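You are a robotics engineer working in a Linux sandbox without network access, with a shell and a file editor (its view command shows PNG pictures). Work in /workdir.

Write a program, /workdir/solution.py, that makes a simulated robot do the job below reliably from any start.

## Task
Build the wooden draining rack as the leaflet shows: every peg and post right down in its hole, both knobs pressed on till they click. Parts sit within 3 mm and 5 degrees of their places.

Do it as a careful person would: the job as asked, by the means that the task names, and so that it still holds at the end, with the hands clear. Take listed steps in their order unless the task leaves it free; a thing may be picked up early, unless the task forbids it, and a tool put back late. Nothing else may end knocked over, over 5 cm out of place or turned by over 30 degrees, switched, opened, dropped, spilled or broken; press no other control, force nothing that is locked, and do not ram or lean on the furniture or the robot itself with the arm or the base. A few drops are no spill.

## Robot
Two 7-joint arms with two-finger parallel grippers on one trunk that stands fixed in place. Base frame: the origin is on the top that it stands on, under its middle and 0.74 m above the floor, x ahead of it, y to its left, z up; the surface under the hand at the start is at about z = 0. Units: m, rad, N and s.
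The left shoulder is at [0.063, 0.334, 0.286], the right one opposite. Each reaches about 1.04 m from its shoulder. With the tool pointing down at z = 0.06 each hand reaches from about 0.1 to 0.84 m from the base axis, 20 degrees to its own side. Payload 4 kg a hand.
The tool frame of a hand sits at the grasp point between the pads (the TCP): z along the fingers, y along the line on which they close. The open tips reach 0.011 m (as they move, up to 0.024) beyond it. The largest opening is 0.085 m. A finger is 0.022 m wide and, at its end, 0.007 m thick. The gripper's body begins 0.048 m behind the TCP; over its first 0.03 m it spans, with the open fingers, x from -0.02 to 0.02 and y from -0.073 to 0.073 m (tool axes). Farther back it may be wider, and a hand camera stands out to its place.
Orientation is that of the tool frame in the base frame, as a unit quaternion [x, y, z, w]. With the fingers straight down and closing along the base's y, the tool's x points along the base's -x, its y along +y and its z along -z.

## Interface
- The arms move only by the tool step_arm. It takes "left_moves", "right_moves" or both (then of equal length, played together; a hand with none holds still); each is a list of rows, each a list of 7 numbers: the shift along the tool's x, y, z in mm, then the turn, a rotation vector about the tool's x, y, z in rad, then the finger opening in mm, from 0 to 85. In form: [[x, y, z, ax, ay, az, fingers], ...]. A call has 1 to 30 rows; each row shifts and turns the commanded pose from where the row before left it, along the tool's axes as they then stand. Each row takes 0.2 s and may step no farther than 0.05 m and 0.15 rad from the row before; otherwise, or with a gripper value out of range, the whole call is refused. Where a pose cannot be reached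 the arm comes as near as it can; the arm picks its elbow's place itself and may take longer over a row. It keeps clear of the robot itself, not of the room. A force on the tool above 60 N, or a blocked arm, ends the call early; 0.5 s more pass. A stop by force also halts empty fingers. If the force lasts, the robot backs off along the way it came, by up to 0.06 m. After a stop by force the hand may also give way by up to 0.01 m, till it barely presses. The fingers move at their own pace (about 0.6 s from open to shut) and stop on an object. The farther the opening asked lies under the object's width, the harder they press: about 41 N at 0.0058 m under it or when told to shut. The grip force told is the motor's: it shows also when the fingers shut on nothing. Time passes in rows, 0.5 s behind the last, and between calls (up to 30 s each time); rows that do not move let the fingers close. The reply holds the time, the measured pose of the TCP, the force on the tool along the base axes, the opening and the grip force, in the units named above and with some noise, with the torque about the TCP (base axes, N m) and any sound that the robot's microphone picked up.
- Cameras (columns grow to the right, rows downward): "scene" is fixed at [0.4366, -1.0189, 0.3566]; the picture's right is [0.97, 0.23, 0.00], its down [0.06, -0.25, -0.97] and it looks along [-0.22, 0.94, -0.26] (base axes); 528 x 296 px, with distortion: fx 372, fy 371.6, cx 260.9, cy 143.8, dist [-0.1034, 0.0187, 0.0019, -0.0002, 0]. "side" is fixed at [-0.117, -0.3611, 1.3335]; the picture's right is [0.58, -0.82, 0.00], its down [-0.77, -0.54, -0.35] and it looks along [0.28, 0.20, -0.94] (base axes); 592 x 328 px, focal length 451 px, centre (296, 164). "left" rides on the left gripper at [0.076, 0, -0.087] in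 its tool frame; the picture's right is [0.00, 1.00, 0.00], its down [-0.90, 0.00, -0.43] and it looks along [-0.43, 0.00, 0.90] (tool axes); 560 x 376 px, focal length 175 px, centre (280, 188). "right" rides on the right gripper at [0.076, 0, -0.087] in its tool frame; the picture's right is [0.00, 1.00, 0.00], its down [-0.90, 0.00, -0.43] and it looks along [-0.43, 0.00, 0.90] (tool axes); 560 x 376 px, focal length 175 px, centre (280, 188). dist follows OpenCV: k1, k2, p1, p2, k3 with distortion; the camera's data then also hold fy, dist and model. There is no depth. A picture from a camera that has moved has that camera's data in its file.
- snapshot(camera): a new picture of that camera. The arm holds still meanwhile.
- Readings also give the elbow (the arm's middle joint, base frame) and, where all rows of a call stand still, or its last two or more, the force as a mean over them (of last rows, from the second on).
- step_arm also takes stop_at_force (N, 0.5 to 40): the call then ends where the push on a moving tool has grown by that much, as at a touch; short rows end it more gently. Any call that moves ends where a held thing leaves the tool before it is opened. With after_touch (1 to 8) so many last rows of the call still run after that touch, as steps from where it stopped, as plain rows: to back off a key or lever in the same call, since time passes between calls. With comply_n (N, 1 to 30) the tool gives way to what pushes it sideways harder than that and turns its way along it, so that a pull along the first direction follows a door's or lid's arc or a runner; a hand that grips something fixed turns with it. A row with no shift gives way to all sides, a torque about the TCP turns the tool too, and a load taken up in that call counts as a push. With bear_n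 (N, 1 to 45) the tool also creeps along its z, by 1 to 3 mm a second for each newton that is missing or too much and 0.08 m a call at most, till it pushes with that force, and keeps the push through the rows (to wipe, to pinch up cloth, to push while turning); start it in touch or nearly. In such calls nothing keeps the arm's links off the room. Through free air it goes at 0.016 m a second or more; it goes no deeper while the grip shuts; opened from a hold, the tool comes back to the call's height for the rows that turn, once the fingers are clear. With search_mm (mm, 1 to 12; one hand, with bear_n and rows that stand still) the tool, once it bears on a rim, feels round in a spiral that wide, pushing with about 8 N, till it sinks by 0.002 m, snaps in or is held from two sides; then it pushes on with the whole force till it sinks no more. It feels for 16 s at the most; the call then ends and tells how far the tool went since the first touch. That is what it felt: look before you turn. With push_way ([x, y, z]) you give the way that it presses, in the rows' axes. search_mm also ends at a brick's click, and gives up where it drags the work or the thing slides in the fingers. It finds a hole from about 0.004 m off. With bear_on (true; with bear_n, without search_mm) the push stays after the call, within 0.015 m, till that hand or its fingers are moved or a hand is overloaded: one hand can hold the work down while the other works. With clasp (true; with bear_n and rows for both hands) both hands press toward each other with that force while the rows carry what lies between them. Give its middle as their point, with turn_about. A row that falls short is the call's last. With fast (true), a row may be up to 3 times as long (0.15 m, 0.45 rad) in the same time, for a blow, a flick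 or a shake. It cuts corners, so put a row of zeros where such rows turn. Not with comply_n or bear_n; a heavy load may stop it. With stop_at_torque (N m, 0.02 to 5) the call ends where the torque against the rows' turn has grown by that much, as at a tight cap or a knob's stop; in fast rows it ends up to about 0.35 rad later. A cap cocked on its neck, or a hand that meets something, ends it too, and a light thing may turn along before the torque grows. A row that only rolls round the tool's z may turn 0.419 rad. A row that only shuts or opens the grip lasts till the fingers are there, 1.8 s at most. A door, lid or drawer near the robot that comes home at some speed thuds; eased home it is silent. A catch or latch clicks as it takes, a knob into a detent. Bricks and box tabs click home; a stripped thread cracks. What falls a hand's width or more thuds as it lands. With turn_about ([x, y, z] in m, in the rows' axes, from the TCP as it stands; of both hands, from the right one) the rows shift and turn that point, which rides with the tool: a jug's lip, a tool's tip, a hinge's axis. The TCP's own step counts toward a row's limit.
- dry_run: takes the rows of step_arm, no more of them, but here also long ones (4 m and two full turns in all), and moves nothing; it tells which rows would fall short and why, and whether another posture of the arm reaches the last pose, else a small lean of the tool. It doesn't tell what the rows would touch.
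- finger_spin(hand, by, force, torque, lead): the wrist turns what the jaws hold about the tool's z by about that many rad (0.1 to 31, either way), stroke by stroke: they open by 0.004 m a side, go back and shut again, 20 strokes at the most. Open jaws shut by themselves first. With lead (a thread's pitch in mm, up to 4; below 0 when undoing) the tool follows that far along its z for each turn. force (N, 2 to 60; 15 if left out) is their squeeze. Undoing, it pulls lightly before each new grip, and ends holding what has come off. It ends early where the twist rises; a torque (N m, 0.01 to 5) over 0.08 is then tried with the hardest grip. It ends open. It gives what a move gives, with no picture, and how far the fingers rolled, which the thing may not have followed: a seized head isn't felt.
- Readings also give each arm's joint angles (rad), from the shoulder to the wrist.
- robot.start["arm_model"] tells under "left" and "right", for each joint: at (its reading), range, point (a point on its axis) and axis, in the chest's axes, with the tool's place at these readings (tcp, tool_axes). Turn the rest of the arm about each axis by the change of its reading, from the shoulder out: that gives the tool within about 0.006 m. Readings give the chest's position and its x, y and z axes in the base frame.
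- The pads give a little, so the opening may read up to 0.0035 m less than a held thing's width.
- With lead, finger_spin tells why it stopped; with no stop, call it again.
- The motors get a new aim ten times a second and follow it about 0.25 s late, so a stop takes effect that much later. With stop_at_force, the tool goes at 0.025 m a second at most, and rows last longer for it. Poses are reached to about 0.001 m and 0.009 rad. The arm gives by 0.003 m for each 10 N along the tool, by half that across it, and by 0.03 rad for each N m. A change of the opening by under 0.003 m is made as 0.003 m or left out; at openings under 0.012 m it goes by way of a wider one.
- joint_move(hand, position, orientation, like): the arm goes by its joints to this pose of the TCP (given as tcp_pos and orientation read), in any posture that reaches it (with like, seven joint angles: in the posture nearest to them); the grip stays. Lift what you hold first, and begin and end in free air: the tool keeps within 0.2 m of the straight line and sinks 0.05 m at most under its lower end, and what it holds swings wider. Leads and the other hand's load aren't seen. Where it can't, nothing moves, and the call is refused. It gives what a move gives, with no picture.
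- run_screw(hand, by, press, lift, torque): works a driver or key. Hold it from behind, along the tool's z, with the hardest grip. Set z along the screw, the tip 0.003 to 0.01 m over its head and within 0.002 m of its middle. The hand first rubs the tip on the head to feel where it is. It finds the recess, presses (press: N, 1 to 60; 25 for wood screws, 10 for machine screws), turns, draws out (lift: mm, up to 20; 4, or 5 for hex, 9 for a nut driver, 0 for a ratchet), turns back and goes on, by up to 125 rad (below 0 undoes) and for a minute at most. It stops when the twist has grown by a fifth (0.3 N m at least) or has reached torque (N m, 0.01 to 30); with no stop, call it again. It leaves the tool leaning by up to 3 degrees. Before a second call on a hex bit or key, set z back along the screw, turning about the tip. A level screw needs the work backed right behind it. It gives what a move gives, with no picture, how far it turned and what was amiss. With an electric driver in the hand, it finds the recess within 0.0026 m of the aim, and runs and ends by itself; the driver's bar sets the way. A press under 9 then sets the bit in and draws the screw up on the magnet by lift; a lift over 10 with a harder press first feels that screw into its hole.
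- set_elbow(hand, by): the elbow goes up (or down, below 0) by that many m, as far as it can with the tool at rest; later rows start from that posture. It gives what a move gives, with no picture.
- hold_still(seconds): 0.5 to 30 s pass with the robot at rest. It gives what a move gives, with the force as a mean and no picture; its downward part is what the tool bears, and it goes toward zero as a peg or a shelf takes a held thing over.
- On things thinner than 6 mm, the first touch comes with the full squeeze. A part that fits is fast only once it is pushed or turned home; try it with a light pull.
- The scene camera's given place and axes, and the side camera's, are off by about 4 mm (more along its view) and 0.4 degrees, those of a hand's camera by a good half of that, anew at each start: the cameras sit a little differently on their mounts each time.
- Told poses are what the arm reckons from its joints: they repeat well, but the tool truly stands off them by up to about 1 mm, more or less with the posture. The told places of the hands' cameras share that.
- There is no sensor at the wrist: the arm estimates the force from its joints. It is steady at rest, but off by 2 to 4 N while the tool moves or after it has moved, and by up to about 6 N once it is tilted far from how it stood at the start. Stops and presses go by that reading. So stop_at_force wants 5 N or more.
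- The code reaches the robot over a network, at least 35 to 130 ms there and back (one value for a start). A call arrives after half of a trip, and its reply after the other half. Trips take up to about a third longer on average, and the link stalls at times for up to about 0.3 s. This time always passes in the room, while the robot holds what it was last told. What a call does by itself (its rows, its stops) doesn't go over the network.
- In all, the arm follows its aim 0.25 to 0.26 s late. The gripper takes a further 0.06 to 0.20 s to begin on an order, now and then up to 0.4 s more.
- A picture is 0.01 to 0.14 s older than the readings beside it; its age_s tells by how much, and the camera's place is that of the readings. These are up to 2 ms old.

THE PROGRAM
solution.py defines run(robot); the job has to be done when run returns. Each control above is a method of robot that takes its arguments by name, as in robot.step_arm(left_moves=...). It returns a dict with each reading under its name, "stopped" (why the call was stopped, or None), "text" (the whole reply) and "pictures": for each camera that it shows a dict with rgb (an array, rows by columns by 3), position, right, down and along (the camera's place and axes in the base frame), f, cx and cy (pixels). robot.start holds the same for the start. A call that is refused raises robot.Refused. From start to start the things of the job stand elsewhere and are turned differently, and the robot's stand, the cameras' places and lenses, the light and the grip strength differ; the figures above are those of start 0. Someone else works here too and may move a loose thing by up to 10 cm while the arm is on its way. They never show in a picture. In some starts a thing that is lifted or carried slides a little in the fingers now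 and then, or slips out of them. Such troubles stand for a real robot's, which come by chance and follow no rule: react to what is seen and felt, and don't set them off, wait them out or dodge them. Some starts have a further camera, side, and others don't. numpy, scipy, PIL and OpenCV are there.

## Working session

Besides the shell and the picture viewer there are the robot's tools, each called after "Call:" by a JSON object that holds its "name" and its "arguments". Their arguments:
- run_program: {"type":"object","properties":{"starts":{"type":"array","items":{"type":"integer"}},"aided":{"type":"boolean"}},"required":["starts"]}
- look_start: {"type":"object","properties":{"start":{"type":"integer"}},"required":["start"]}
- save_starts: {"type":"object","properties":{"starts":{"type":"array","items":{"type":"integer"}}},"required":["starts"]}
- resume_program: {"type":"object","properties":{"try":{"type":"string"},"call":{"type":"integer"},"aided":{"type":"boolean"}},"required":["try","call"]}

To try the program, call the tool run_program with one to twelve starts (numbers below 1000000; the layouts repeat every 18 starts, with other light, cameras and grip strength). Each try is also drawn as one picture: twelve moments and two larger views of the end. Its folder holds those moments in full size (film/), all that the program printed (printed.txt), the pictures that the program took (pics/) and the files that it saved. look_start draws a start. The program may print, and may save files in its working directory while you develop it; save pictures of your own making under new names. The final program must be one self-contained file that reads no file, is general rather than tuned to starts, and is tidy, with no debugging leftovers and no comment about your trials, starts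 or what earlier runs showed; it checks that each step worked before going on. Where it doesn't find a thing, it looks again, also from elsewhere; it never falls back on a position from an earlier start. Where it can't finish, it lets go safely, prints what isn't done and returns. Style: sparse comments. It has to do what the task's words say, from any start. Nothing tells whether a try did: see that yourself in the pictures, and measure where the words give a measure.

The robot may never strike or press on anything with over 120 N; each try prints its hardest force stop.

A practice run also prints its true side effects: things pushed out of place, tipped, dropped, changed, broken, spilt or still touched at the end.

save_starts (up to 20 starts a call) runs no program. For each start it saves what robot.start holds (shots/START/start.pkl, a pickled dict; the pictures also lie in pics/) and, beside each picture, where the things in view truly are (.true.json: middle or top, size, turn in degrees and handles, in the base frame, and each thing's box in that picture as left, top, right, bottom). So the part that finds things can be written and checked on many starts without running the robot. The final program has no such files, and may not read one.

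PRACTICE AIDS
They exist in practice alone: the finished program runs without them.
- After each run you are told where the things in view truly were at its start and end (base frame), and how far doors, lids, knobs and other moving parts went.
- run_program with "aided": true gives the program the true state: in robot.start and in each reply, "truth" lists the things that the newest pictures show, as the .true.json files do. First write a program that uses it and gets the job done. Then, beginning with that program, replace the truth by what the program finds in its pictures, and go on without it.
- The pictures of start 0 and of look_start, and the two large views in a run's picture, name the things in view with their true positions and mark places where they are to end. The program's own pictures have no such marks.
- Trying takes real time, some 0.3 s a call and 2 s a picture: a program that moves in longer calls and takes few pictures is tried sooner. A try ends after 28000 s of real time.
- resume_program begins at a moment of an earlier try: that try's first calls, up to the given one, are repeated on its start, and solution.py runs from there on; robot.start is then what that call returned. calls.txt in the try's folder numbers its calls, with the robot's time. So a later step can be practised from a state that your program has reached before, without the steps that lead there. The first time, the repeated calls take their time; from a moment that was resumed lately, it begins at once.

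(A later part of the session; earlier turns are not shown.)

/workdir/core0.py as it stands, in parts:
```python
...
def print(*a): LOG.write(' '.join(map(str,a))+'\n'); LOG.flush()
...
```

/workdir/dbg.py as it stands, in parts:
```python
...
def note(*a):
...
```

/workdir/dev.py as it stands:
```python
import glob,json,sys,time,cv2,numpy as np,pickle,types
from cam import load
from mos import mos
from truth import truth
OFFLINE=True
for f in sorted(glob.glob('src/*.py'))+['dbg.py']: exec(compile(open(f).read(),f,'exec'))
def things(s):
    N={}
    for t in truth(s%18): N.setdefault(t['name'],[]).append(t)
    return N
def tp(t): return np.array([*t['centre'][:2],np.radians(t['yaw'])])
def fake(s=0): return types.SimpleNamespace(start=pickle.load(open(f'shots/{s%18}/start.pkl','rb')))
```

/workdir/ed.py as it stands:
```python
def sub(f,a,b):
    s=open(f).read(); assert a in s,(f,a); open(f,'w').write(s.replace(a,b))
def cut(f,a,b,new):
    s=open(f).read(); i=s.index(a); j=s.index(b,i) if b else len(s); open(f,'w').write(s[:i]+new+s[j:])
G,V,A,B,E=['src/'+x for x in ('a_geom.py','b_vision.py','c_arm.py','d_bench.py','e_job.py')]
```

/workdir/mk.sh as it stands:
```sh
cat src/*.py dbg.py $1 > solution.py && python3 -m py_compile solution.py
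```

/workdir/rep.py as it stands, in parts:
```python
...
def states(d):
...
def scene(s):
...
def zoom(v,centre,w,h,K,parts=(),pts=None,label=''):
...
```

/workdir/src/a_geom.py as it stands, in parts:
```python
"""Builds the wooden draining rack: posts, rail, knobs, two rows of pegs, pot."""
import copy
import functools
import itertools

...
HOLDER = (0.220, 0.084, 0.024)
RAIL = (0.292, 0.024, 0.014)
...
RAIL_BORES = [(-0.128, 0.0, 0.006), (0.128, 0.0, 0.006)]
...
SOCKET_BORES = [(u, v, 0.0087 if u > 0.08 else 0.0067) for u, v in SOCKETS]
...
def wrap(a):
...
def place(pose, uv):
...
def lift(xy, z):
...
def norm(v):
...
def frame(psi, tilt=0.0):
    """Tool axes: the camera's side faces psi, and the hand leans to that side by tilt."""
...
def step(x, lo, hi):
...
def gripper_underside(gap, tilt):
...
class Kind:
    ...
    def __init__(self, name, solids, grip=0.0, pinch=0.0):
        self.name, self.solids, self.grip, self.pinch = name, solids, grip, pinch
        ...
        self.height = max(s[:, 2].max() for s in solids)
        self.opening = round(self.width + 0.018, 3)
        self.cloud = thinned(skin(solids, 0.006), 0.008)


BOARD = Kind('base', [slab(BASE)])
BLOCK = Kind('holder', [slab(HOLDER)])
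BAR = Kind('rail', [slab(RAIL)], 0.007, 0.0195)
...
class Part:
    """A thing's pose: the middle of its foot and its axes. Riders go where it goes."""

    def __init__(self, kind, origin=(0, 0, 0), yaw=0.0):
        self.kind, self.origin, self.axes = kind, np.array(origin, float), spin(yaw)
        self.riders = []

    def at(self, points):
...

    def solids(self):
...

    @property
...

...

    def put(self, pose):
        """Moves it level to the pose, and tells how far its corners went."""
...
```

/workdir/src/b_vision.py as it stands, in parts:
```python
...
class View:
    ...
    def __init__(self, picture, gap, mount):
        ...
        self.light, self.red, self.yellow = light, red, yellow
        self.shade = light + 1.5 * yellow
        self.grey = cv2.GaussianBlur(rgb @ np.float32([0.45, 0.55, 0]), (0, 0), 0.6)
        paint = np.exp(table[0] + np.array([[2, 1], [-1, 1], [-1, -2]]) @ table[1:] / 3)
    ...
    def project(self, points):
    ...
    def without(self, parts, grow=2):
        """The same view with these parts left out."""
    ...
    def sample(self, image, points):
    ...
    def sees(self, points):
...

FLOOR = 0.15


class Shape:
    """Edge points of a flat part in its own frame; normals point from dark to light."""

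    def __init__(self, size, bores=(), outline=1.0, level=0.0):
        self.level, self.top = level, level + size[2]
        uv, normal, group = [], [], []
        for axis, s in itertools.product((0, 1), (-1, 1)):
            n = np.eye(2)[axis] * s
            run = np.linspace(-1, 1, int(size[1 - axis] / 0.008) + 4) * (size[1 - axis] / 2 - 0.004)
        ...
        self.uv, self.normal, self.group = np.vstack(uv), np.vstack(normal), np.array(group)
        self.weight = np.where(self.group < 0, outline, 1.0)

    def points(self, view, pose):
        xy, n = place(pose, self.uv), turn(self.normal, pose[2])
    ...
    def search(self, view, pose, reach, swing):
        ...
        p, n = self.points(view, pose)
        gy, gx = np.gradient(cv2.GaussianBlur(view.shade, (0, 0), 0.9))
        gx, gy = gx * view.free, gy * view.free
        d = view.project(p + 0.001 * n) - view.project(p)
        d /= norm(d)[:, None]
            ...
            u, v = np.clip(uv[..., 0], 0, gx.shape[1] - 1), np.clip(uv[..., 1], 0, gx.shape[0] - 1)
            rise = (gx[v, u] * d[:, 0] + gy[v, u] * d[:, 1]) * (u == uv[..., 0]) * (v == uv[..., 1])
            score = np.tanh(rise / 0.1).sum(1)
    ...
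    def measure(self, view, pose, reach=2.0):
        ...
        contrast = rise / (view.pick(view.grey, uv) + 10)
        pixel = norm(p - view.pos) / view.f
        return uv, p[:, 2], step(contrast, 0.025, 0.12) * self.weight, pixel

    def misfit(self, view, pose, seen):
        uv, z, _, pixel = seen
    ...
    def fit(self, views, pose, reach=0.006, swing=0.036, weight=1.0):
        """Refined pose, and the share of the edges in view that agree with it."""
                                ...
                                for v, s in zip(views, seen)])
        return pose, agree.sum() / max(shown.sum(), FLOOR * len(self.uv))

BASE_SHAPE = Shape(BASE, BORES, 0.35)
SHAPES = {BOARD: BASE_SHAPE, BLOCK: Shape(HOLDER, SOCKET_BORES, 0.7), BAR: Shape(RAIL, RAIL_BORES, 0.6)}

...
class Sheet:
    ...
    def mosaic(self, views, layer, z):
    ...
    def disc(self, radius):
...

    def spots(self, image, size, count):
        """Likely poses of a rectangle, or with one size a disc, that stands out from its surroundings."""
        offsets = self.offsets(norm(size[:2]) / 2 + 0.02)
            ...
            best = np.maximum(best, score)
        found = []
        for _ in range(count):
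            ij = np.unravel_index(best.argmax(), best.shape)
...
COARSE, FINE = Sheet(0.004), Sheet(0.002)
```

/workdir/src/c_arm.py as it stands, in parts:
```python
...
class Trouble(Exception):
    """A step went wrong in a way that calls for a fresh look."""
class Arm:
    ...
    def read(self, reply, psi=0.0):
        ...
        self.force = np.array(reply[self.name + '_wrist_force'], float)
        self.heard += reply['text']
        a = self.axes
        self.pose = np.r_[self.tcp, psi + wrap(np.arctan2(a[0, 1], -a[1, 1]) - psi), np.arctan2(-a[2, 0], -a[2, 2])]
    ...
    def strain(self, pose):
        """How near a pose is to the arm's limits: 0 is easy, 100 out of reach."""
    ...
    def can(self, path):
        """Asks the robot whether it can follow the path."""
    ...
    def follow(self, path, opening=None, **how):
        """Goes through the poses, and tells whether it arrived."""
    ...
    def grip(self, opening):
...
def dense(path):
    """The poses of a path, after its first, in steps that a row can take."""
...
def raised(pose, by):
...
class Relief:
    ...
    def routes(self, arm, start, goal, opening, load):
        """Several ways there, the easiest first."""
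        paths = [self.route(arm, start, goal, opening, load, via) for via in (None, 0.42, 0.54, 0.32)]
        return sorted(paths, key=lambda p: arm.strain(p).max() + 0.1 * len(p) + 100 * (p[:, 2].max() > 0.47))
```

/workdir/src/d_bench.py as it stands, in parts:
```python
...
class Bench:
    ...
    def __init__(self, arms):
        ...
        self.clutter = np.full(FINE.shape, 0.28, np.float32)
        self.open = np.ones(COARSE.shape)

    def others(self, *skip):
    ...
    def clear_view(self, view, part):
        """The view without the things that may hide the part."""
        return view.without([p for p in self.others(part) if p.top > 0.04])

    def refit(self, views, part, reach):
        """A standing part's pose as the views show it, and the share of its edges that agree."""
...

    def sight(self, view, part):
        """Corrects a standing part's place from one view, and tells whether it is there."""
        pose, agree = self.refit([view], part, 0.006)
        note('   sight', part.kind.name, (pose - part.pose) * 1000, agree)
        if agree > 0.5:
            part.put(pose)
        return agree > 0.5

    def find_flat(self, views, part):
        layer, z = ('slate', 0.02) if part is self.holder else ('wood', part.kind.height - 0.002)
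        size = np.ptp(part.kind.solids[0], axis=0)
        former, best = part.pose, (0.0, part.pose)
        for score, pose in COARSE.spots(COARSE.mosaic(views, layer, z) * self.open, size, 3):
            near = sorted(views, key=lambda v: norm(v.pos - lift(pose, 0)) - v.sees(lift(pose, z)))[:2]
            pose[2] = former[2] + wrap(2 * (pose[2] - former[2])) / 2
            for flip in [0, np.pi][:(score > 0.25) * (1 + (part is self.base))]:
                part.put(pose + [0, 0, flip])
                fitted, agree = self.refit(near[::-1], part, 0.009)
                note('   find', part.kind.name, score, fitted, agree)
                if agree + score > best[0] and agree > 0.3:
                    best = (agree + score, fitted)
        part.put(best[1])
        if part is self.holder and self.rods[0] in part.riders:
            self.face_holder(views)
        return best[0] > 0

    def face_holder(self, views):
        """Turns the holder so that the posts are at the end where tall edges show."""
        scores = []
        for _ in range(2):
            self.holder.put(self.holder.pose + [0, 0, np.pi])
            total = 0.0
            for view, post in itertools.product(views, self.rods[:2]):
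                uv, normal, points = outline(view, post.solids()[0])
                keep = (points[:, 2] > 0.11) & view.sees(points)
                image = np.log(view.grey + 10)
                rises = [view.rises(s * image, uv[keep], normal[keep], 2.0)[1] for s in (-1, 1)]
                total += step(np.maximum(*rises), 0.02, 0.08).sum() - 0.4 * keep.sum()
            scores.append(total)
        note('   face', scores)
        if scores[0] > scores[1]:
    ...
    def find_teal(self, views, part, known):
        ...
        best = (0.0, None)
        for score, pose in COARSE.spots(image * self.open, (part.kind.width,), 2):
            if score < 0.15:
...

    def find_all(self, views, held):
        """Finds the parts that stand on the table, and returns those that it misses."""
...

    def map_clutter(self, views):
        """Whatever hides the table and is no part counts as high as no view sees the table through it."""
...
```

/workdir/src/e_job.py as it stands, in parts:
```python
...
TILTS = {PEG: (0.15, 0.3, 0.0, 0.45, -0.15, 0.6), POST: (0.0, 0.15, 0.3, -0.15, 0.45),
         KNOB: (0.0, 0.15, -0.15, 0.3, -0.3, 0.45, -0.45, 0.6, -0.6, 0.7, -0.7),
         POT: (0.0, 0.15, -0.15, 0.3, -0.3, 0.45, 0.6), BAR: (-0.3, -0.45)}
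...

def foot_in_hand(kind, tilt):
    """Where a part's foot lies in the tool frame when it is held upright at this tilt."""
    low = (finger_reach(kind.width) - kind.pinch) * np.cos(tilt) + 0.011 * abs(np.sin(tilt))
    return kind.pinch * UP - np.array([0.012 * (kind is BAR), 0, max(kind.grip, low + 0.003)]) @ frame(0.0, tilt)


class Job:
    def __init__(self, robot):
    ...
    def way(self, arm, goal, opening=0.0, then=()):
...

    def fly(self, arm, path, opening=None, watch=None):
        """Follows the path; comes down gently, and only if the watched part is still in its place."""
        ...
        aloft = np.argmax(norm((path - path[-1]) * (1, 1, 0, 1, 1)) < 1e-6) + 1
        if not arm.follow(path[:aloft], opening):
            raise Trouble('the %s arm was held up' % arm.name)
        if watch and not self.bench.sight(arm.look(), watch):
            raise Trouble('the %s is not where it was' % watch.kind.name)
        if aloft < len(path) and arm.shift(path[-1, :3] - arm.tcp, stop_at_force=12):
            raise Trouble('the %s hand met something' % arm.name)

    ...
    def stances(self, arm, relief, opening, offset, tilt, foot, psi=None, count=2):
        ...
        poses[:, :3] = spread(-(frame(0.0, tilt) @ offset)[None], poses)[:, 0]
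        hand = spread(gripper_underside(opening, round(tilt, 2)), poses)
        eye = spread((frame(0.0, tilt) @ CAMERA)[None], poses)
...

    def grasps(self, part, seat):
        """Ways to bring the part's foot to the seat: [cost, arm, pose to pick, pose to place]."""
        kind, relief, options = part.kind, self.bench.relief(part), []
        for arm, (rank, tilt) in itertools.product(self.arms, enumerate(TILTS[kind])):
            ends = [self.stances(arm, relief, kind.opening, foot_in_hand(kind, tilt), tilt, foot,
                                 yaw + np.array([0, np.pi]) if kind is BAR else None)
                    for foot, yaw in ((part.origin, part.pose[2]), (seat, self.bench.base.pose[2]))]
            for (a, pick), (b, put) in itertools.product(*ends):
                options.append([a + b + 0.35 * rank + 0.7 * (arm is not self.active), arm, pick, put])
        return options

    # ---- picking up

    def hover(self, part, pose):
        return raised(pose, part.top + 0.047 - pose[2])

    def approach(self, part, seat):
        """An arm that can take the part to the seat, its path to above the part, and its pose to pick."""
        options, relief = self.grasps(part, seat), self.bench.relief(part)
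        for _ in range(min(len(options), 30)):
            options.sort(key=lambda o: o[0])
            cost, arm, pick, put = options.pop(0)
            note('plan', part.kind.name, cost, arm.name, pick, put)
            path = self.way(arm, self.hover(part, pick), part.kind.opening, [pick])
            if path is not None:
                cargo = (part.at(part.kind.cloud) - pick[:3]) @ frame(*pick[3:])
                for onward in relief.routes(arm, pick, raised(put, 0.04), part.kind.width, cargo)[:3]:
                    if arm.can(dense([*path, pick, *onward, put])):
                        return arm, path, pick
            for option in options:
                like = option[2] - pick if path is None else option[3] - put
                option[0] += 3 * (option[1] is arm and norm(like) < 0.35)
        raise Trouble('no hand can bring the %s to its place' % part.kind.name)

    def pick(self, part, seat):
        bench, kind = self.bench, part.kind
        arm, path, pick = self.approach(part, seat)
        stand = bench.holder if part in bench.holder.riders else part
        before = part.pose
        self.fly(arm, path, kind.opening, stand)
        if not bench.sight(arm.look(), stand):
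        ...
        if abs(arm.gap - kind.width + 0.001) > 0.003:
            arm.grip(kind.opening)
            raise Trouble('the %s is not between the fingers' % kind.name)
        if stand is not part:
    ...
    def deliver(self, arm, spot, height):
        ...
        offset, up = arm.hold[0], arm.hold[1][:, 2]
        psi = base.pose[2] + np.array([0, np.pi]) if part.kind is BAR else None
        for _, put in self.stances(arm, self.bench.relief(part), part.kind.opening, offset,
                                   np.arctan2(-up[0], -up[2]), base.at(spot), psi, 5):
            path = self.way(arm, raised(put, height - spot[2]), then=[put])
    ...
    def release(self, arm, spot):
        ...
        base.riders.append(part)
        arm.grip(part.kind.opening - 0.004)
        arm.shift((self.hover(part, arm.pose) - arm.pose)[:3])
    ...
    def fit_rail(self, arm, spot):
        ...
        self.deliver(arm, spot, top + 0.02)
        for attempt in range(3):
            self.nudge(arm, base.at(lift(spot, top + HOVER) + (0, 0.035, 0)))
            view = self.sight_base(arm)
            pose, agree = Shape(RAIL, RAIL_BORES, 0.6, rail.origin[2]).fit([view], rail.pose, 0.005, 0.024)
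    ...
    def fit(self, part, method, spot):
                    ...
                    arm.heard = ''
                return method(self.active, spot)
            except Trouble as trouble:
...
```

```bash
cd /workdir && cat > e3.py <<'EOF'
from ed import *
sub(V,"FLOOR = 0.15\n\n\n","")
sub(V,"FLOOR * len","0.15 * len")
sub(V,'''    def spots(self, image, size, count):
        """Likely poses of a rectangle, or with one size a disc, that stands out from its surroundings."""''',
'''    def spots(self, image, size, count, area):
        """Likely poses in the area of a rectangle, or with one size a disc, that stands out."""''')
sub(V,'''        found = []
        for _ in range(count):''','''        found, best[~area] = [], -9
        for _ in range(count):''')
sub(G,"        self.riders = []\n","        self.riders, self.range = [], np.inf\n")
sub(G,'''Riders go where it goes."""''','''Riders go where it goes; range is how far off it may be."""''')
sub(A,"arm.strain(p).max() + 0.1 * len(p)","arm.strain(p).max() + 0.05 * arm.strain(p).sum() + 0.1 * len(p)")
sub(B,"        self.open = np.ones(COARSE.shape)\n","        self.table = np.zeros(COARSE.shape, bool)\n        self.confirmed = []\n")
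sub(B,"if p.top > 0.04])","if p.top > min(part.top, 0.04)])")
cut(B,"    def sight(self, view, part):","    def face_holder",'''    def sight(self, view, part):
        """Corrects a standing part's place from one view, and tells whether it is there."""
        pose, agree = self.refit([view], part, 0.0 if part.kind in SHAPES else 0.006)
        if part.kind in SHAPES and agree < 0.85:
            wider = self.refit([view], part, 0.006)
            pose, agree = wider if wider[1] > agree + 0.1 else (pose, agree)
        note('   sight', part.kind.name, (pose - part.pose) * 1000, agree)
        enough = 0.6 if part.kind in SHAPES else 0.45
        if agree > enough:
            part.put(pose)
        return agree > enough - 0.3 * (part in self.confirmed)

    def nearest(self, views, point):
        return sorted(views, key=lambda v: norm(v.pos - point) - v.sees(point))

    def area(self, part):
        return self.table & (norm(COARSE.xy - part.origin[:2]) < part.range)

    def stayed(self, views, part):
        """Tells whether the part is still where it was, and if so corrects its place."""
        if part.range > 0.2:
            return False
        near = self.nearest(views, lift(part.origin, part.top))
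        if part.kind in SHAPES:
            pose, agree = self.refit(near[1::-1], part, 0.004)
        else:
            poses, agree = zip(*sorted((self.refit([v], part, 0.004) for v in near[:4]), key=lambda x: -x[1])[:2])
            pose, agree = np.mean(poses, 0), np.mean(agree)
        note('   stayed', part.kind.name, (pose - part.pose) * 1000, agree)
        if agree > 0.65:
            part.put(pose)
        return agree > 0.65

    def find_flat(self, views, part, known):
        layer, z = ('slate', 0.02) if part is self.holder else ('wood', part.kind.height - 0.002)
        size = np.ptp(part.kind.solids[0], axis=0)
        image = COARSE.mosaic([v.without(known) for v in views], layer, z) * self.table
        former, best = part.pose, (0.0, part.pose)
        for score, pose in COARSE.spots(image, size, 3, self.area(part)):
            near = self.nearest(views, lift(pose, z))[1::-1]
            pose[2] = former[2] + wrap(2 * (pose[2] - former[2])) / 2
            for flip in [0, np.pi][:(score > 0.25) * (1 + (part is self.base))]:
                part.put(pose + [0, 0, flip])
                fitted, agree = self.refit(near, part, 0.009)
                note('   find', part.kind.name, score, fitted, agree)
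                if agree + score > best[0] and agree > 0.45:
                    best = (agree + score, fitted)
        part.put(best[1])
        if part is self.holder and part.range > 0.2:
            self.face_holder(views)
        return best[0] > 0

''')
sub(B,"COARSE.spots(image * self.open, (part.kind.width,), 2)","COARSE.spots(image, (part.kind.width,), 2, self.area(part))")
cut(B,"    def find_all(self, views, held):","    def map_clutter",'''    def find_table(self, views):
        bare = cv2.morphologyEx(np.uint8(COARSE.mosaic(views, 'table', 0.0) > 0.5), cv2.MORPH_OPEN, COARSE.disc(0.008))
        labels, _ = ndimage.label(bare)
        sizes = np.bincount(labels.flat) * (np.arange(labels.max() + 1) > 0)
        cells = np.argwhere(sizes[labels] > 0.2 * sizes.max())[:, ::-1].astype(np.int32)
        self.table = cv2.fillConvexPoly(np.zeros_like(bare), cv2.convexHull(cells), 1) > 0

    def find_all(self, views, held):
        """Finds the parts that stand on the table, and returns those that it misses."""
        if not self.table.any():
            self.find_table(views)
        loose = [p for p in (self.base, self.holder, self.rail, self.pot, *self.knobs)
                 if p not in self.base.riders + held]
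        self.confirmed = [p for p in loose if self.stayed(views, p)]
        known, missed = self.confirmed + self.base.riders * (self.base in self.confirmed), []
        for part in loose:
            if part in known:
                continue
            if (self.find_flat if part.kind in SHAPES else self.find_teal)(views, part, known):
                known += [part, *part.riders]
                part.range = 0.16
            else:
                missed.append(part)
        return missed

''')
sub(E,'''        if not arm.follow(path[:aloft], opening):
            raise Trouble('the %s arm was held up' % arm.name)
''','''        if not arm.follow(path[:aloft], opening):
            path = self.way(arm, path[-1]) if detours and not arm.stopped else None
            if path is None:
                raise Trouble('the %s arm was held up' % arm.name)
            return self.fly(arm, path, opening, watch, detours - 1)
''')
sub(E,"def fly(self, arm, path, opening=None, watch=None):","def fly(self, arm, path, opening=None, watch=None, detours=2):")
sub(A,"        self.heard += reply['text']\n","        self.stopped = reply.get('stopped')\n        self.heard += reply['text']\n")
sub(E,"return method(self.active, spot)","return method(next(arm for arm in self.arms if arm.load is part), spot)")
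sub(E,'''        for attempt in range(3):
            try:
                if attempt:''','''        self.bench.confirmed = []
        for attempt in range(4):
            try:
                if attempt:''')
EOF
python3 e3.py; cat t3.py
```

```text
from dev import *
import dev
dev.VERBOSE=len(sys.argv)>1
for d in sorted(glob.glob('runs/007*')):
    s=int(d.split('start')[1]);N=things(s)
    fs=sorted(glob.glob(d+'/pics/*t.png'))[2:]
    V=[View(load(f),0.085,np.zeros(6)) for f in fs]
    t0=time.time(); B=Bench([Arm(fake(s),n) for n in ('left','right')])
    m=B.find_all(V[0:4]+V[7:11]); t1=time.time(); B.map_clutter(V)
    def e(p,nm): return round(1000*min(norm(p.origin[:2]-t['centre'][:2]) for t in N[nm]),1)
    print(s,m,'base',e(B.base,'rack base'),np.degrees(wrap(B.base.pose[2]-tp(N['rack base'][0])[2])).round(1),'rail',e(B.rail,'cloth rail'),'pot',e(B.pot,'cutlery pot'),'knobs',*[e(k,'rail knob') for k in B.knobs],'posts',*[e(k,'rail post') for k in B.rods[:2]],round(t1-t0,1),round(time.time()-t1,1))
```

```bash
cd /workdir && sed -i 's/B.find_all(V\[0:4\]+V\[7:11\])/[p.kind.name for p in B.find_all(V[0:4]+V[7:11],[])]/' t3.py && python3 t3.py && cat > t11.py <<'EOF'
from rep import *
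import dev; dev.VERBOSE=True
S=states('runs/011_start120'); B,v,p=scene(S[28]); V=[scene(S[n])[1] for n in range(28,36)]
B.base.riders=B.rods[:2]
for p in B.parts: p.range=0.16
print([p.kind.name for p in B.find_all(V,[])], B.rail.pose)
EOF
python3 t11.py; sh mk.sh
```

```text
18 ['holder'] base 5.0 -0.0 rail 8.0 pot 3.0 knobs 2.1 2.3 posts 1227.0 1226.0 3.5 0.8
19 [] base 4.3 0.1 rail 3.7 pot 7.6 knobs 2.5 3.4 posts 3.6 3.9 3.3 0.7
23 [] base 0.8 -0.0 rail 1.6 pot 3.5 knobs 1.0 3.3 posts 3.7 3.6 3.4 0.8
25 ['holder'] base 1.1 0.7 rail 1.8 pot 3.4 knobs 1.5 2.3 posts 1223.0 1224.1 3.4 0.8
26 [] base 2.9 0.0 rail 3.8 pot 1.1 knobs 2.6 1.9 posts 11.2 10.3 3.3 0.6
30 [] base 0.7 0.3 rail 2.4 pot 1.0 knobs 1.9 2.3 posts 2.6 2.7 3.4 0.6
35 [] base 0.8 -0.5 rail 3.3 pot 3.1 knobs 1.3 0.9 posts 2.3 1.7 3.4 0.6
45 [] base 1.0 0.2 rail 0.7 pot 2.1 knobs 0.7 0.7 posts 1.4 0.5 3.4 0.6
   stayed base [-1.180 1.131 -1.977] 0.760
   stayed holder [-0.032 0.354 -0.105] 0.920
   stayed rail [-9.9 1.3 23.2] 0.041
   stayed pot [-0.160 1.160 0.000] 0.973
   stayed knob [0.593 0.015 -0.000] 1.000
   stayed knob [-0.329 0.118 -0.000] 1.000
   find rail 0.836 [0.352 0.092 1.410] 0.522
   find rail 0.672 [0.348 0.053 1.406] 0.375
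   find rail 0.646 [0.361 0.139 1.414] 0.168
[] [0.352 0.092 1.41 ]
```

```bash
cd /workdir && python3 t3.py v | grep "find holder\|^[0-9]" | head -20; cat >> t11.py <<'EOF'
out=[]
for v in B.nearest(V,lift(B.rail.origin,0.012))[:4]:
    true=np.array([0.345,0.092,1.414])
    print(v.pos, [B.refit([v],B.rail,r) for r in (0,0.009)], SHAPES[BAR].fit([B.clear_view(v,B.rail)],true,0))
    out.append(zoom(v,v.project(B.rail.origin),180,150,4,[],SHAPES[BAR].points(v,B.rail.pose)[0]))
mos(out,'viz/a.png',2,1)
EOF
python3 t11.py | tail -4
```

```text
   find holder 0.549 [0.241 0.077 -0.266] 0.404
   find holder 0.369 [0.193 0.081 -0.269] 0.336
   find holder 0.359 [0.297 0.063 -0.269] 0.350
18 ['holder'] base 5.0 -0.0 rail 8.0 pot 3.0 knobs 2.1 2.3 posts 1227.0 1226.0 3.3 0.7
   find holder 0.605 [0.312 0.204 0.359] 0.664
   find holder 0.405 [0.250 0.181 0.359] 0.271
   find holder 0.359 [0.365 0.224 0.358] 0.356
19 [] base 4.3 0.1 rail 3.7 pot 7.6 knobs 2.5 3.4 posts 3.6 3.9 3.3 0.6
   find holder 0.561 [0.225 0.231 -0.109] 0.537
   find holder 0.400 [-0.062 -0.009 -0.021] 0.312
   find holder 0.366 [0.282 0.223 -0.132] 0.286
23 [] base 0.8 -0.0 rail 1.6 pot 3.5 knobs 1.0 3.3 posts 3.7 3.6 3.4 0.8
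   find holder 0.599 [0.264 0.052 -0.674] 0.432
   find holder 0.381 [0.231 0.087 -0.691] 0.290
   find holder 0.371 [0.306 0.020 -0.654] 0.231
25 ['holder'] base 1.1 0.7 rail 1.8 pot 3.4 knobs 1.5 2.3 posts 1223.0 1224.1 3.4 0.8
   find holder 0.614 [0.303 0.192 0.433] 0.524
   find holder 0.410 [0.240 0.173 0.420] 0.238
   find holder 0.361 [0.346 0.212 0.431] 0.483
26 [] base 2.9 0.0 rail 3.8 pot 1.1 knobs 2.6 1.9 posts 11.2 10.3 3.3 0.6
[0.385 0.152 0.433] [(array([0.353, 0.091, 1.415]), np.float64(0.5671641791044776)), (array([0.353, 0.091, 1.414]), np.float64(0.5597014925373134))] (array([0.346, 0.092, 1.418]), np.float64(0.6220472440944882))
[0.299 0.056 0.448] [(array([0.352, 0.093, 1.412]), np.float64(0.4745762711864407)), (array([0.345, 0.093, 1.418]), np.float64(0.719626168224299))] (array([0.345, 0.093, 1.417]), np.float64(0.7102803738317757))
[0.259 0.199 0.445] [(array([0.346, 0.091, 1.417]), np.float64(0.8416666666666667)), (array([0.346, 0.091, 1.417]), np.float64(0.8416666666666667))] (array([0.346, 0.091, 1.417]), np.float64(0.8416666666666667))
[ 0.304 -0.054  0.445] [(array([0.349, 0.09 , 1.432]), np.float64(0.5494505494505495)), (array([0.352, 0.089, 1.419]), np.float64(0.6413043478260869))] (array([0.347, 0.091, 1.412]), np.float64(0.6551724137931034))
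```

View /workdir/viz/a.png

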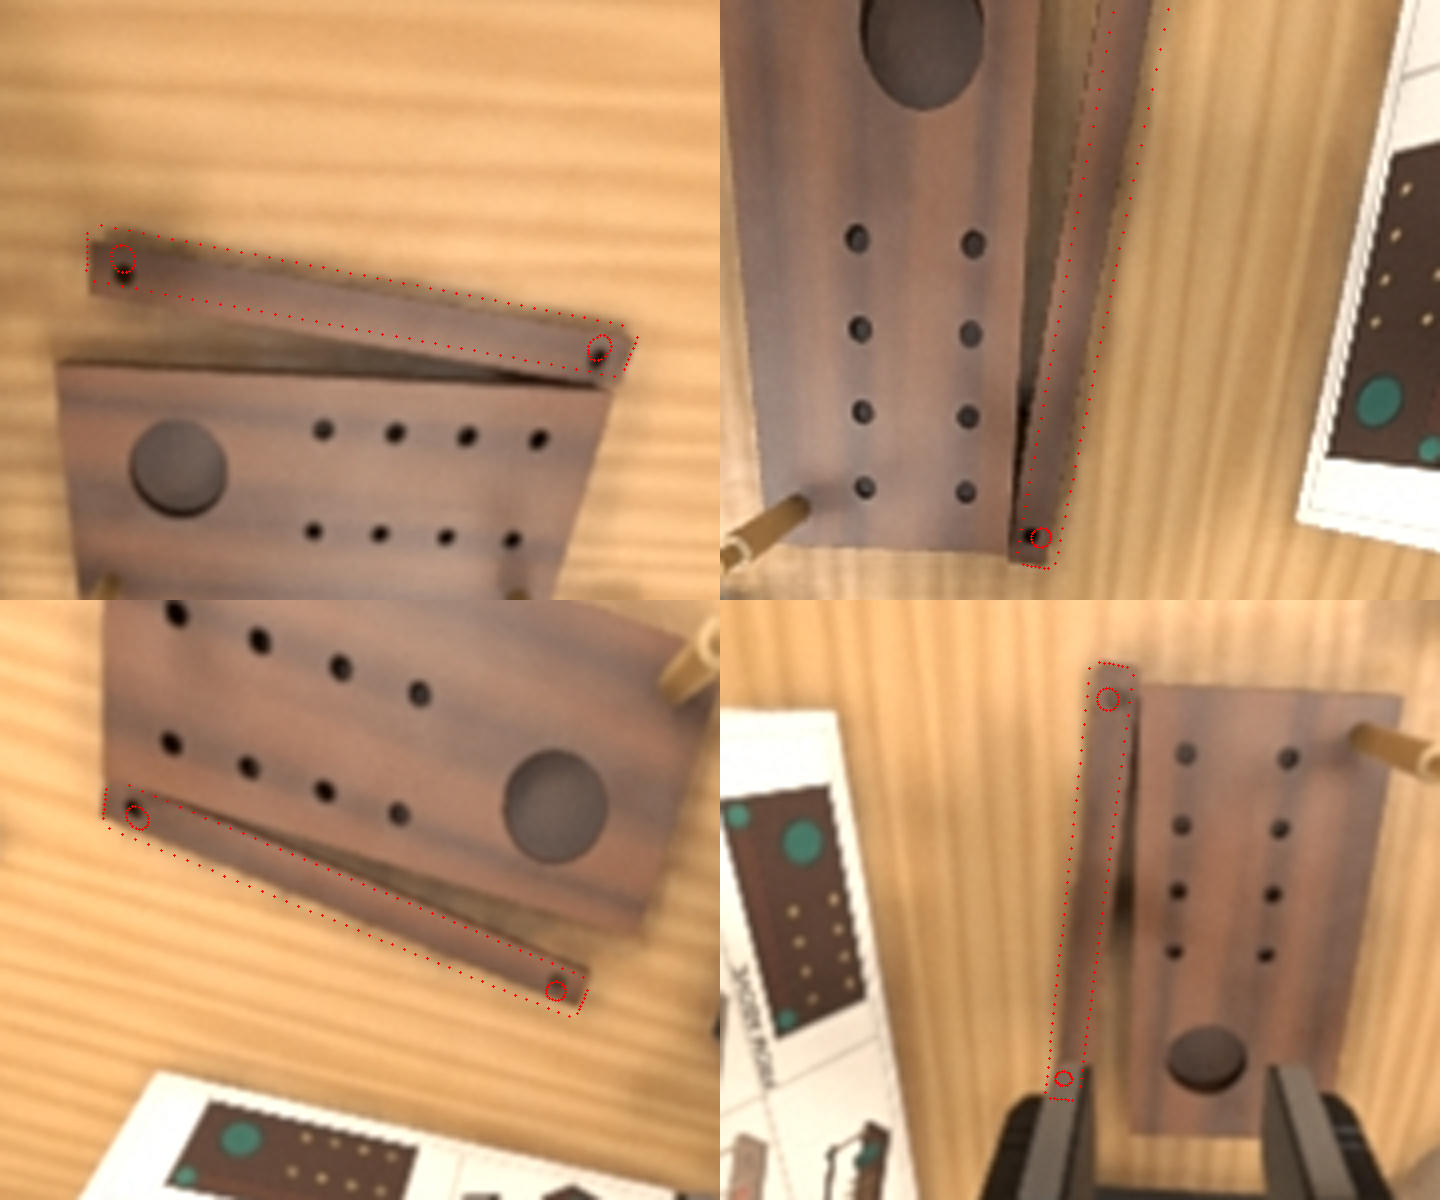

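```bash
cd /workdir && cat > e4.py <<'EOF'
from ed import *
cut(V,"        gy, gx = np.gradient(cv2.GaussianBlur(view.shade, (0, 0), 0.9))","        d = view.project(p + 0.001 * n)",
'''        images = [view.shade, view.shade if self.level else 0.3 * view.light + 2.2 * view.yellow]
        gy, gx = np.stack([np.gradient(cv2.GaussianBlur(i, (0, 0), 0.9)) for i in images], -1) * view.free[..., None]
        rim = (self.group < 0).astype(int)
''')
sub(V,"rise = (gx[v, u] * d[:, 0] + gy[v, u] * d[:, 1])","rise = (gx[v, u, rim] * d[:, 0] + gy[v, u, rim] * d[:, 1])")
sub(V,'''        pixel = norm(p - view.pos) / view.f
        return uv, p[:, 2], step(contrast, 0.025, 0.12) * self.weight, pixel''','''        pixel = norm(p - view.pos) / view.f
        out, inner = (view.sample(view.yellow, p + s * pixel[:, None] * n) for s in (2, -2))
        no_shadow = np.maximum(step(out - inner, 0.02, 0.1), (self.group >= 0) | (self.level > 0))
        return uv, p[:, 2], step(contrast, 0.025, 0.12) * self.weight * no_shadow, pixel''')
sub(B,"and agree > 0.45:","and agree > 0.3:")
EOF
python3 e4.py; python3 t11.py | tail -8; python3 t3.py; python3 t10.py
```

```text
   find rail 0.836 [0.346 0.092 1.417] 0.603
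   find rail 0.672 [0.345 0.045 1.404] 0.215
   find rail 0.646 [0.354 0.141 1.421] 0.213
[] [0.346 0.092 1.417]
[0.385 0.152 0.433] [(array([0.346, 0.092, 1.418]), np.float64(0.6299212598425197)), (array([0.346, 0.092, 1.418]), np.float64(0.6299212598425197))] (array([0.346, 0.092, 1.418]), np.float64(0.6220472440944882))
[0.299 0.056 0.448] [(array([0.345, 0.093, 1.417]), np.float64(0.719626168224299)), (array([0.345, 0.093, 1.417]), np.float64(0.6822429906542056))] (array([0.345, 0.093, 1.418]), np.float64(0.7102803738317757))
[0.259 0.199 0.445] [(array([0.346, 0.091, 1.417]), np.float64(0.7833333333333333)), (array([0.346, 0.091, 1.417]), np.float64(0.7833333333333333))] (array([0.346, 0.091, 1.417]), np.float64(0.7833333333333333))
[ 0.304 -0.054  0.445] [(array([0.348, 0.091, 1.412]), np.float64(0.6551724137931034)), (array([0.348, 0.091, 1.412]), np.float64(0.6436781609195402))] (array([0.348, 0.091, 1.412]), np.float64(0.632183908045977))
18 [] base 5.0 -0.0 rail 8.0 pot 3.0 knobs 2.1 2.3 posts 8.2 7.7 3.4 0.8
19 [] base 4.3 0.0 rail 3.8 pot 7.6 knobs 2.5 3.4 posts 11.1 11.3 3.5 0.6
23 [] base 0.8 0.0 rail 1.6 pot 3.5 knobs 1.0 3.3 posts 2.3 1.9 3.5 0.8
25 [] base 1.1 0.7 rail 1.8 pot 3.4 knobs 1.5 2.3 posts 1.2 1.3 3.3 0.8
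26 [] base 2.9 0.1 rail 3.8 pot 1.1 knobs 2.6 1.9 posts 1.3 0.7 3.4 0.6
30 [] base 0.7 0.3 rail 2.4 pot 1.0 knobs 1.9 2.3 posts 2.8 2.5 3.5 0.6
35 [] base 0.8 -0.5 rail 1.7 pot 3.1 knobs 1.3 0.9 posts 2.3 1.7 3.4 0.6
45 [] base 1.0 0.2 rail 0.7 pot 2.1 knobs 0.7 0.7 posts 1.4 0.5 3.4 0.6
holder 74
[[ 0.513  0.729  0.652  0.81   0.845  0.862  0.868]
 [ 0.622  0.729  0.741  0.81   0.845  0.828  0.868]
 [ 6.023  0.     4.659  0.     0.     0.025  0.   ]
 [64.874  0.    49.641  0.     0.    -0.032  0.   ]]
holder moved 74
   [0.253 0.262 0.271 0.286 0.293 0.357 0.377 0.444 0.452 0.477 0.569 0.571]
base 66
[[ 0.282  0.308  0.358  0.371  0.38   0.4    0.506]
 [ 0.211  0.312  0.28   0.323  0.375  0.323  0.494]
 [ 7.138  0.033  0.054  1.037  0.078  0.108  0.05 ]
 [ 4.742 -1.656  0.722  6.734 -0.126  0.932  0.371]]
base moved 66
   [0.151 0.16  0.175 0.192 0.195 0.206 0.234 0.247 0.364 0.376 0.51  0.553]
rail 9
[[ 0.651  0.79   0.791  0.88   0.896  0.925  0.94 ]
 [ 0.651  0.79   0.791  0.88   0.896  0.925  0.94 ]
 [ 0.     0.     0.     0.     0.026  0.005  0.   ]
 [ 0.     0.     0.     0.     0.02  -0.03   0.   ]]
rail moved 9
   [0.    0.037 0.037 0.044 0.083 0.083 0.134 0.142 0.56 ]
```

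```bash
cd /workdir && cat > e5.py <<'EOF'
from ed import *
sub(V,'''    """Edge points of a flat part in its own frame; normals point from dark to light."""

    def __init__(self, size, bores=(), outline=1.0, level=0.0):
        self.level, self.top = level, level + size[2]''','''    """Edge points of a flat part in its own frame; normals point from dark to light.

    With by_hue its outline must show in colour too, which a shadow's edge does not.
    """

    def __init__(self, size, bores=(), outline=1.0, level=0.0, by_hue=False):
        self.level, self.top = level, level + size[2]''')
sub(V,'''        self.weight = np.where(self.group < 0, outline, 1.0)
''','''        self.weight = np.where(self.group < 0, outline, 1.0)
        self.hued = (self.group < 0) * int(by_hue)
''')
sub(V,"images = [view.shade, view.shade if self.level else 0.3 * view.light + 2.2 * view.yellow]","images = [view.light + 1.5 * view.yellow, 0.3 * view.light + 2.2 * view.yellow]")
sub(V,"        self.shade = light + 1.5 * yellow\n","")
sub(V,"        rim = (self.group < 0).astype(int)\n","")
sub(V,"gx[v, u, rim] * d[:, 0] + gy[v, u, rim] * d[:, 1]","gx[v, u, self.hued] * d[:, 0] + gy[v, u, self.hued] * d[:, 1]")
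sub(V,"(self.group >= 0) | (self.level > 0))","1 - self.hued)")
sub(V,"SHAPES = {BOARD: BASE_SHAPE, BLOCK: Shape(HOLDER, SOCKET_BORES, 0.7), BAR: Shape(RAIL, RAIL_BORES, 0.6)}",
"SHAPES = {BOARD: BASE_SHAPE, BLOCK: Shape(HOLDER, SOCKET_BORES, 0.7), BAR: Shape(RAIL, RAIL_BORES, 0.6, by_hue=True)}")

# grasp variants
sub(E,'''def foot_in_hand(kind, tilt):
    """Where a part's foot lies in the tool frame when it is held upright at this tilt."""''','''def foot_in_hand(kind, tilt, along):
    """Where a part's foot lies in the tool frame when it is held upright, this far along from its middle."""''')
sub(E,"np.array([0.012 * (kind is BAR), 0,","np.array([along, 0,")
cut(E,"    def grasps(self, part, seat):","    # ---- picking up",'''    def grasps(self, part, seat):
        """Ways to bring the part's foot to the seat."""
        kind, relief, options = part.kind, self.bench.relief(part), []
        for arm, (rank, tilt), along in itertools.product(self.arms, enumerate(TILTS[kind]),
                                                          (0.012, 0.045) if kind is BAR else (0.0,)):
            offset = foot_in_hand(kind, tilt, along)
            puts = self.stances(arm, relief, kind.loose, offset, tilt, seat, self.headings(part, self.bench.base))
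            for opening in (kind.opening, kind.width + 0.008):
                picks = self.stances(arm, relief, opening, offset, tilt, part.origin, self.headings(part, part))
                extra = 0.35 * rank + 0.7 * (arm is not self.active) + 60 * along + 300 * (kind.opening - opening)
                options += [Grasp(a + b + extra, arm, opening, pick, put) for a, pick in picks for b, put in puts]
        return options

    def headings(self, part, stand):
        return stand.pose[2] + np.array([0, np.pi]) if part.kind is BAR else None

''')
sub(E,'''class Job:''','''@dataclasses.dataclass
class Grasp:
    cost: float
    arm: Arm
    opening: float
    pick: np.ndarray
    put: np.ndarray


class Job:''')
sub(G,"import copy\n","import copy\nimport dataclasses\n")
sub(G,"        self.opening = round(self.width + 0.018, 3)\n","        self.opening, self.loose = self.width + 0.018, self.width + 0.014\n")
sub(E,"gripper_underside(opening, round(tilt, 2))","gripper_underside(round(opening, 3), round(tilt, 2))")
cut(E,"    def approach(self, part, seat):","        stand = bench.holder if",'''    def approach(self, part, seat):
        """A grasp with which an arm can take the part to the seat, and the path to above the part."""
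        options, relief = self.grasps(part, seat), self.bench.relief(part)
        for _ in range(min(len(options), 30)):
            options.sort(key=lambda o: o.cost)
            grasp = options.pop(0)
            arm, pick, put = grasp.arm, grasp.pick, grasp.put
            note('plan', part.kind.name, grasp.cost, arm.name, grasp.opening, pick, put)
            path = self.way(arm, self.hover(part, pick), grasp.opening, [pick])
            if path is not None:
                cargo = (part.at(part.kind.cloud) - pick[:3]) @ frame(*pick[3:])
                for onward in relief.routes(arm, pick, raised(put, 0.04), part.kind.width, cargo)[:3]:
                    if arm.can(dense([*path, pick, *onward, put])):
                        return grasp, path
            for other in options:
                unlike = norm(other.pick - pick if path is None else other.put - put)
                other.cost += 3 * (other.arm is arm and unlike < 0.35)
        raise Trouble('no hand can bring the %s to its place' % part.kind.name)

    def pick(self, part, seat):
        bench, kind = self.bench, part.kind
        grasp, path = self.approach(part, seat)
        arm, pick = grasp.arm, grasp.pick
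''')
sub(E,"self.fly(arm, path, kind.opening, stand)","self.fly(arm, path, grasp.opening, stand)")
sub(E,"            arm.grip(kind.opening)\n","            arm.grip(grasp.opening)\n")
sub(E,"        psi = base.pose[2] + np.array([0, np.pi]) if part.kind is BAR else None\n","")
sub(E,'''part.kind.opening, offset,
                                   np.arctan2(-up[0], -up[2]), base.at(spot), psi, 5):''','''part.kind.loose, offset,
                                   np.arctan2(-up[0], -up[2]), base.at(spot), self.headings(part, base), 5):''')
sub(E,"arm.grip(part.kind.opening - 0.004)","arm.grip(part.kind.loose)")
EOF
python3 e5.py; python3 t10.py | head -14; sh mk.sh
```

```text
holder 74
[[  0.644   0.729   0.721   0.81    0.845   0.862   0.862]
 [  0.613   0.43    0.741   0.81    0.845   0.862   0.862]
 [  1.361   4.55    3.978   0.011   0.004   0.      0.006]
 [ 14.07  -45.984  42.357  -0.092   0.037   0.     -0.038]]
holder moved 74
   [0.308 0.326 0.337 0.338 0.356 0.358 0.38  0.383 0.441 0.557 0.571 0.572]
base 66
[[ 0.729  0.763  0.8    0.81   0.817  0.846  0.85 ]
 [ 0.753  0.763  0.8    0.81   0.817  0.846  0.85 ]
 [ 0.227  0.012  0.002  0.002  0.     0.     0.001]
 [ 1.681  0.061  0.042  0.017  0.     0.    -0.004]]
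base moved 66
   [0.206 0.208 0.209 0.221 0.222 0.224 0.234 0.288 0.366 0.386 0.519 0.553]
```

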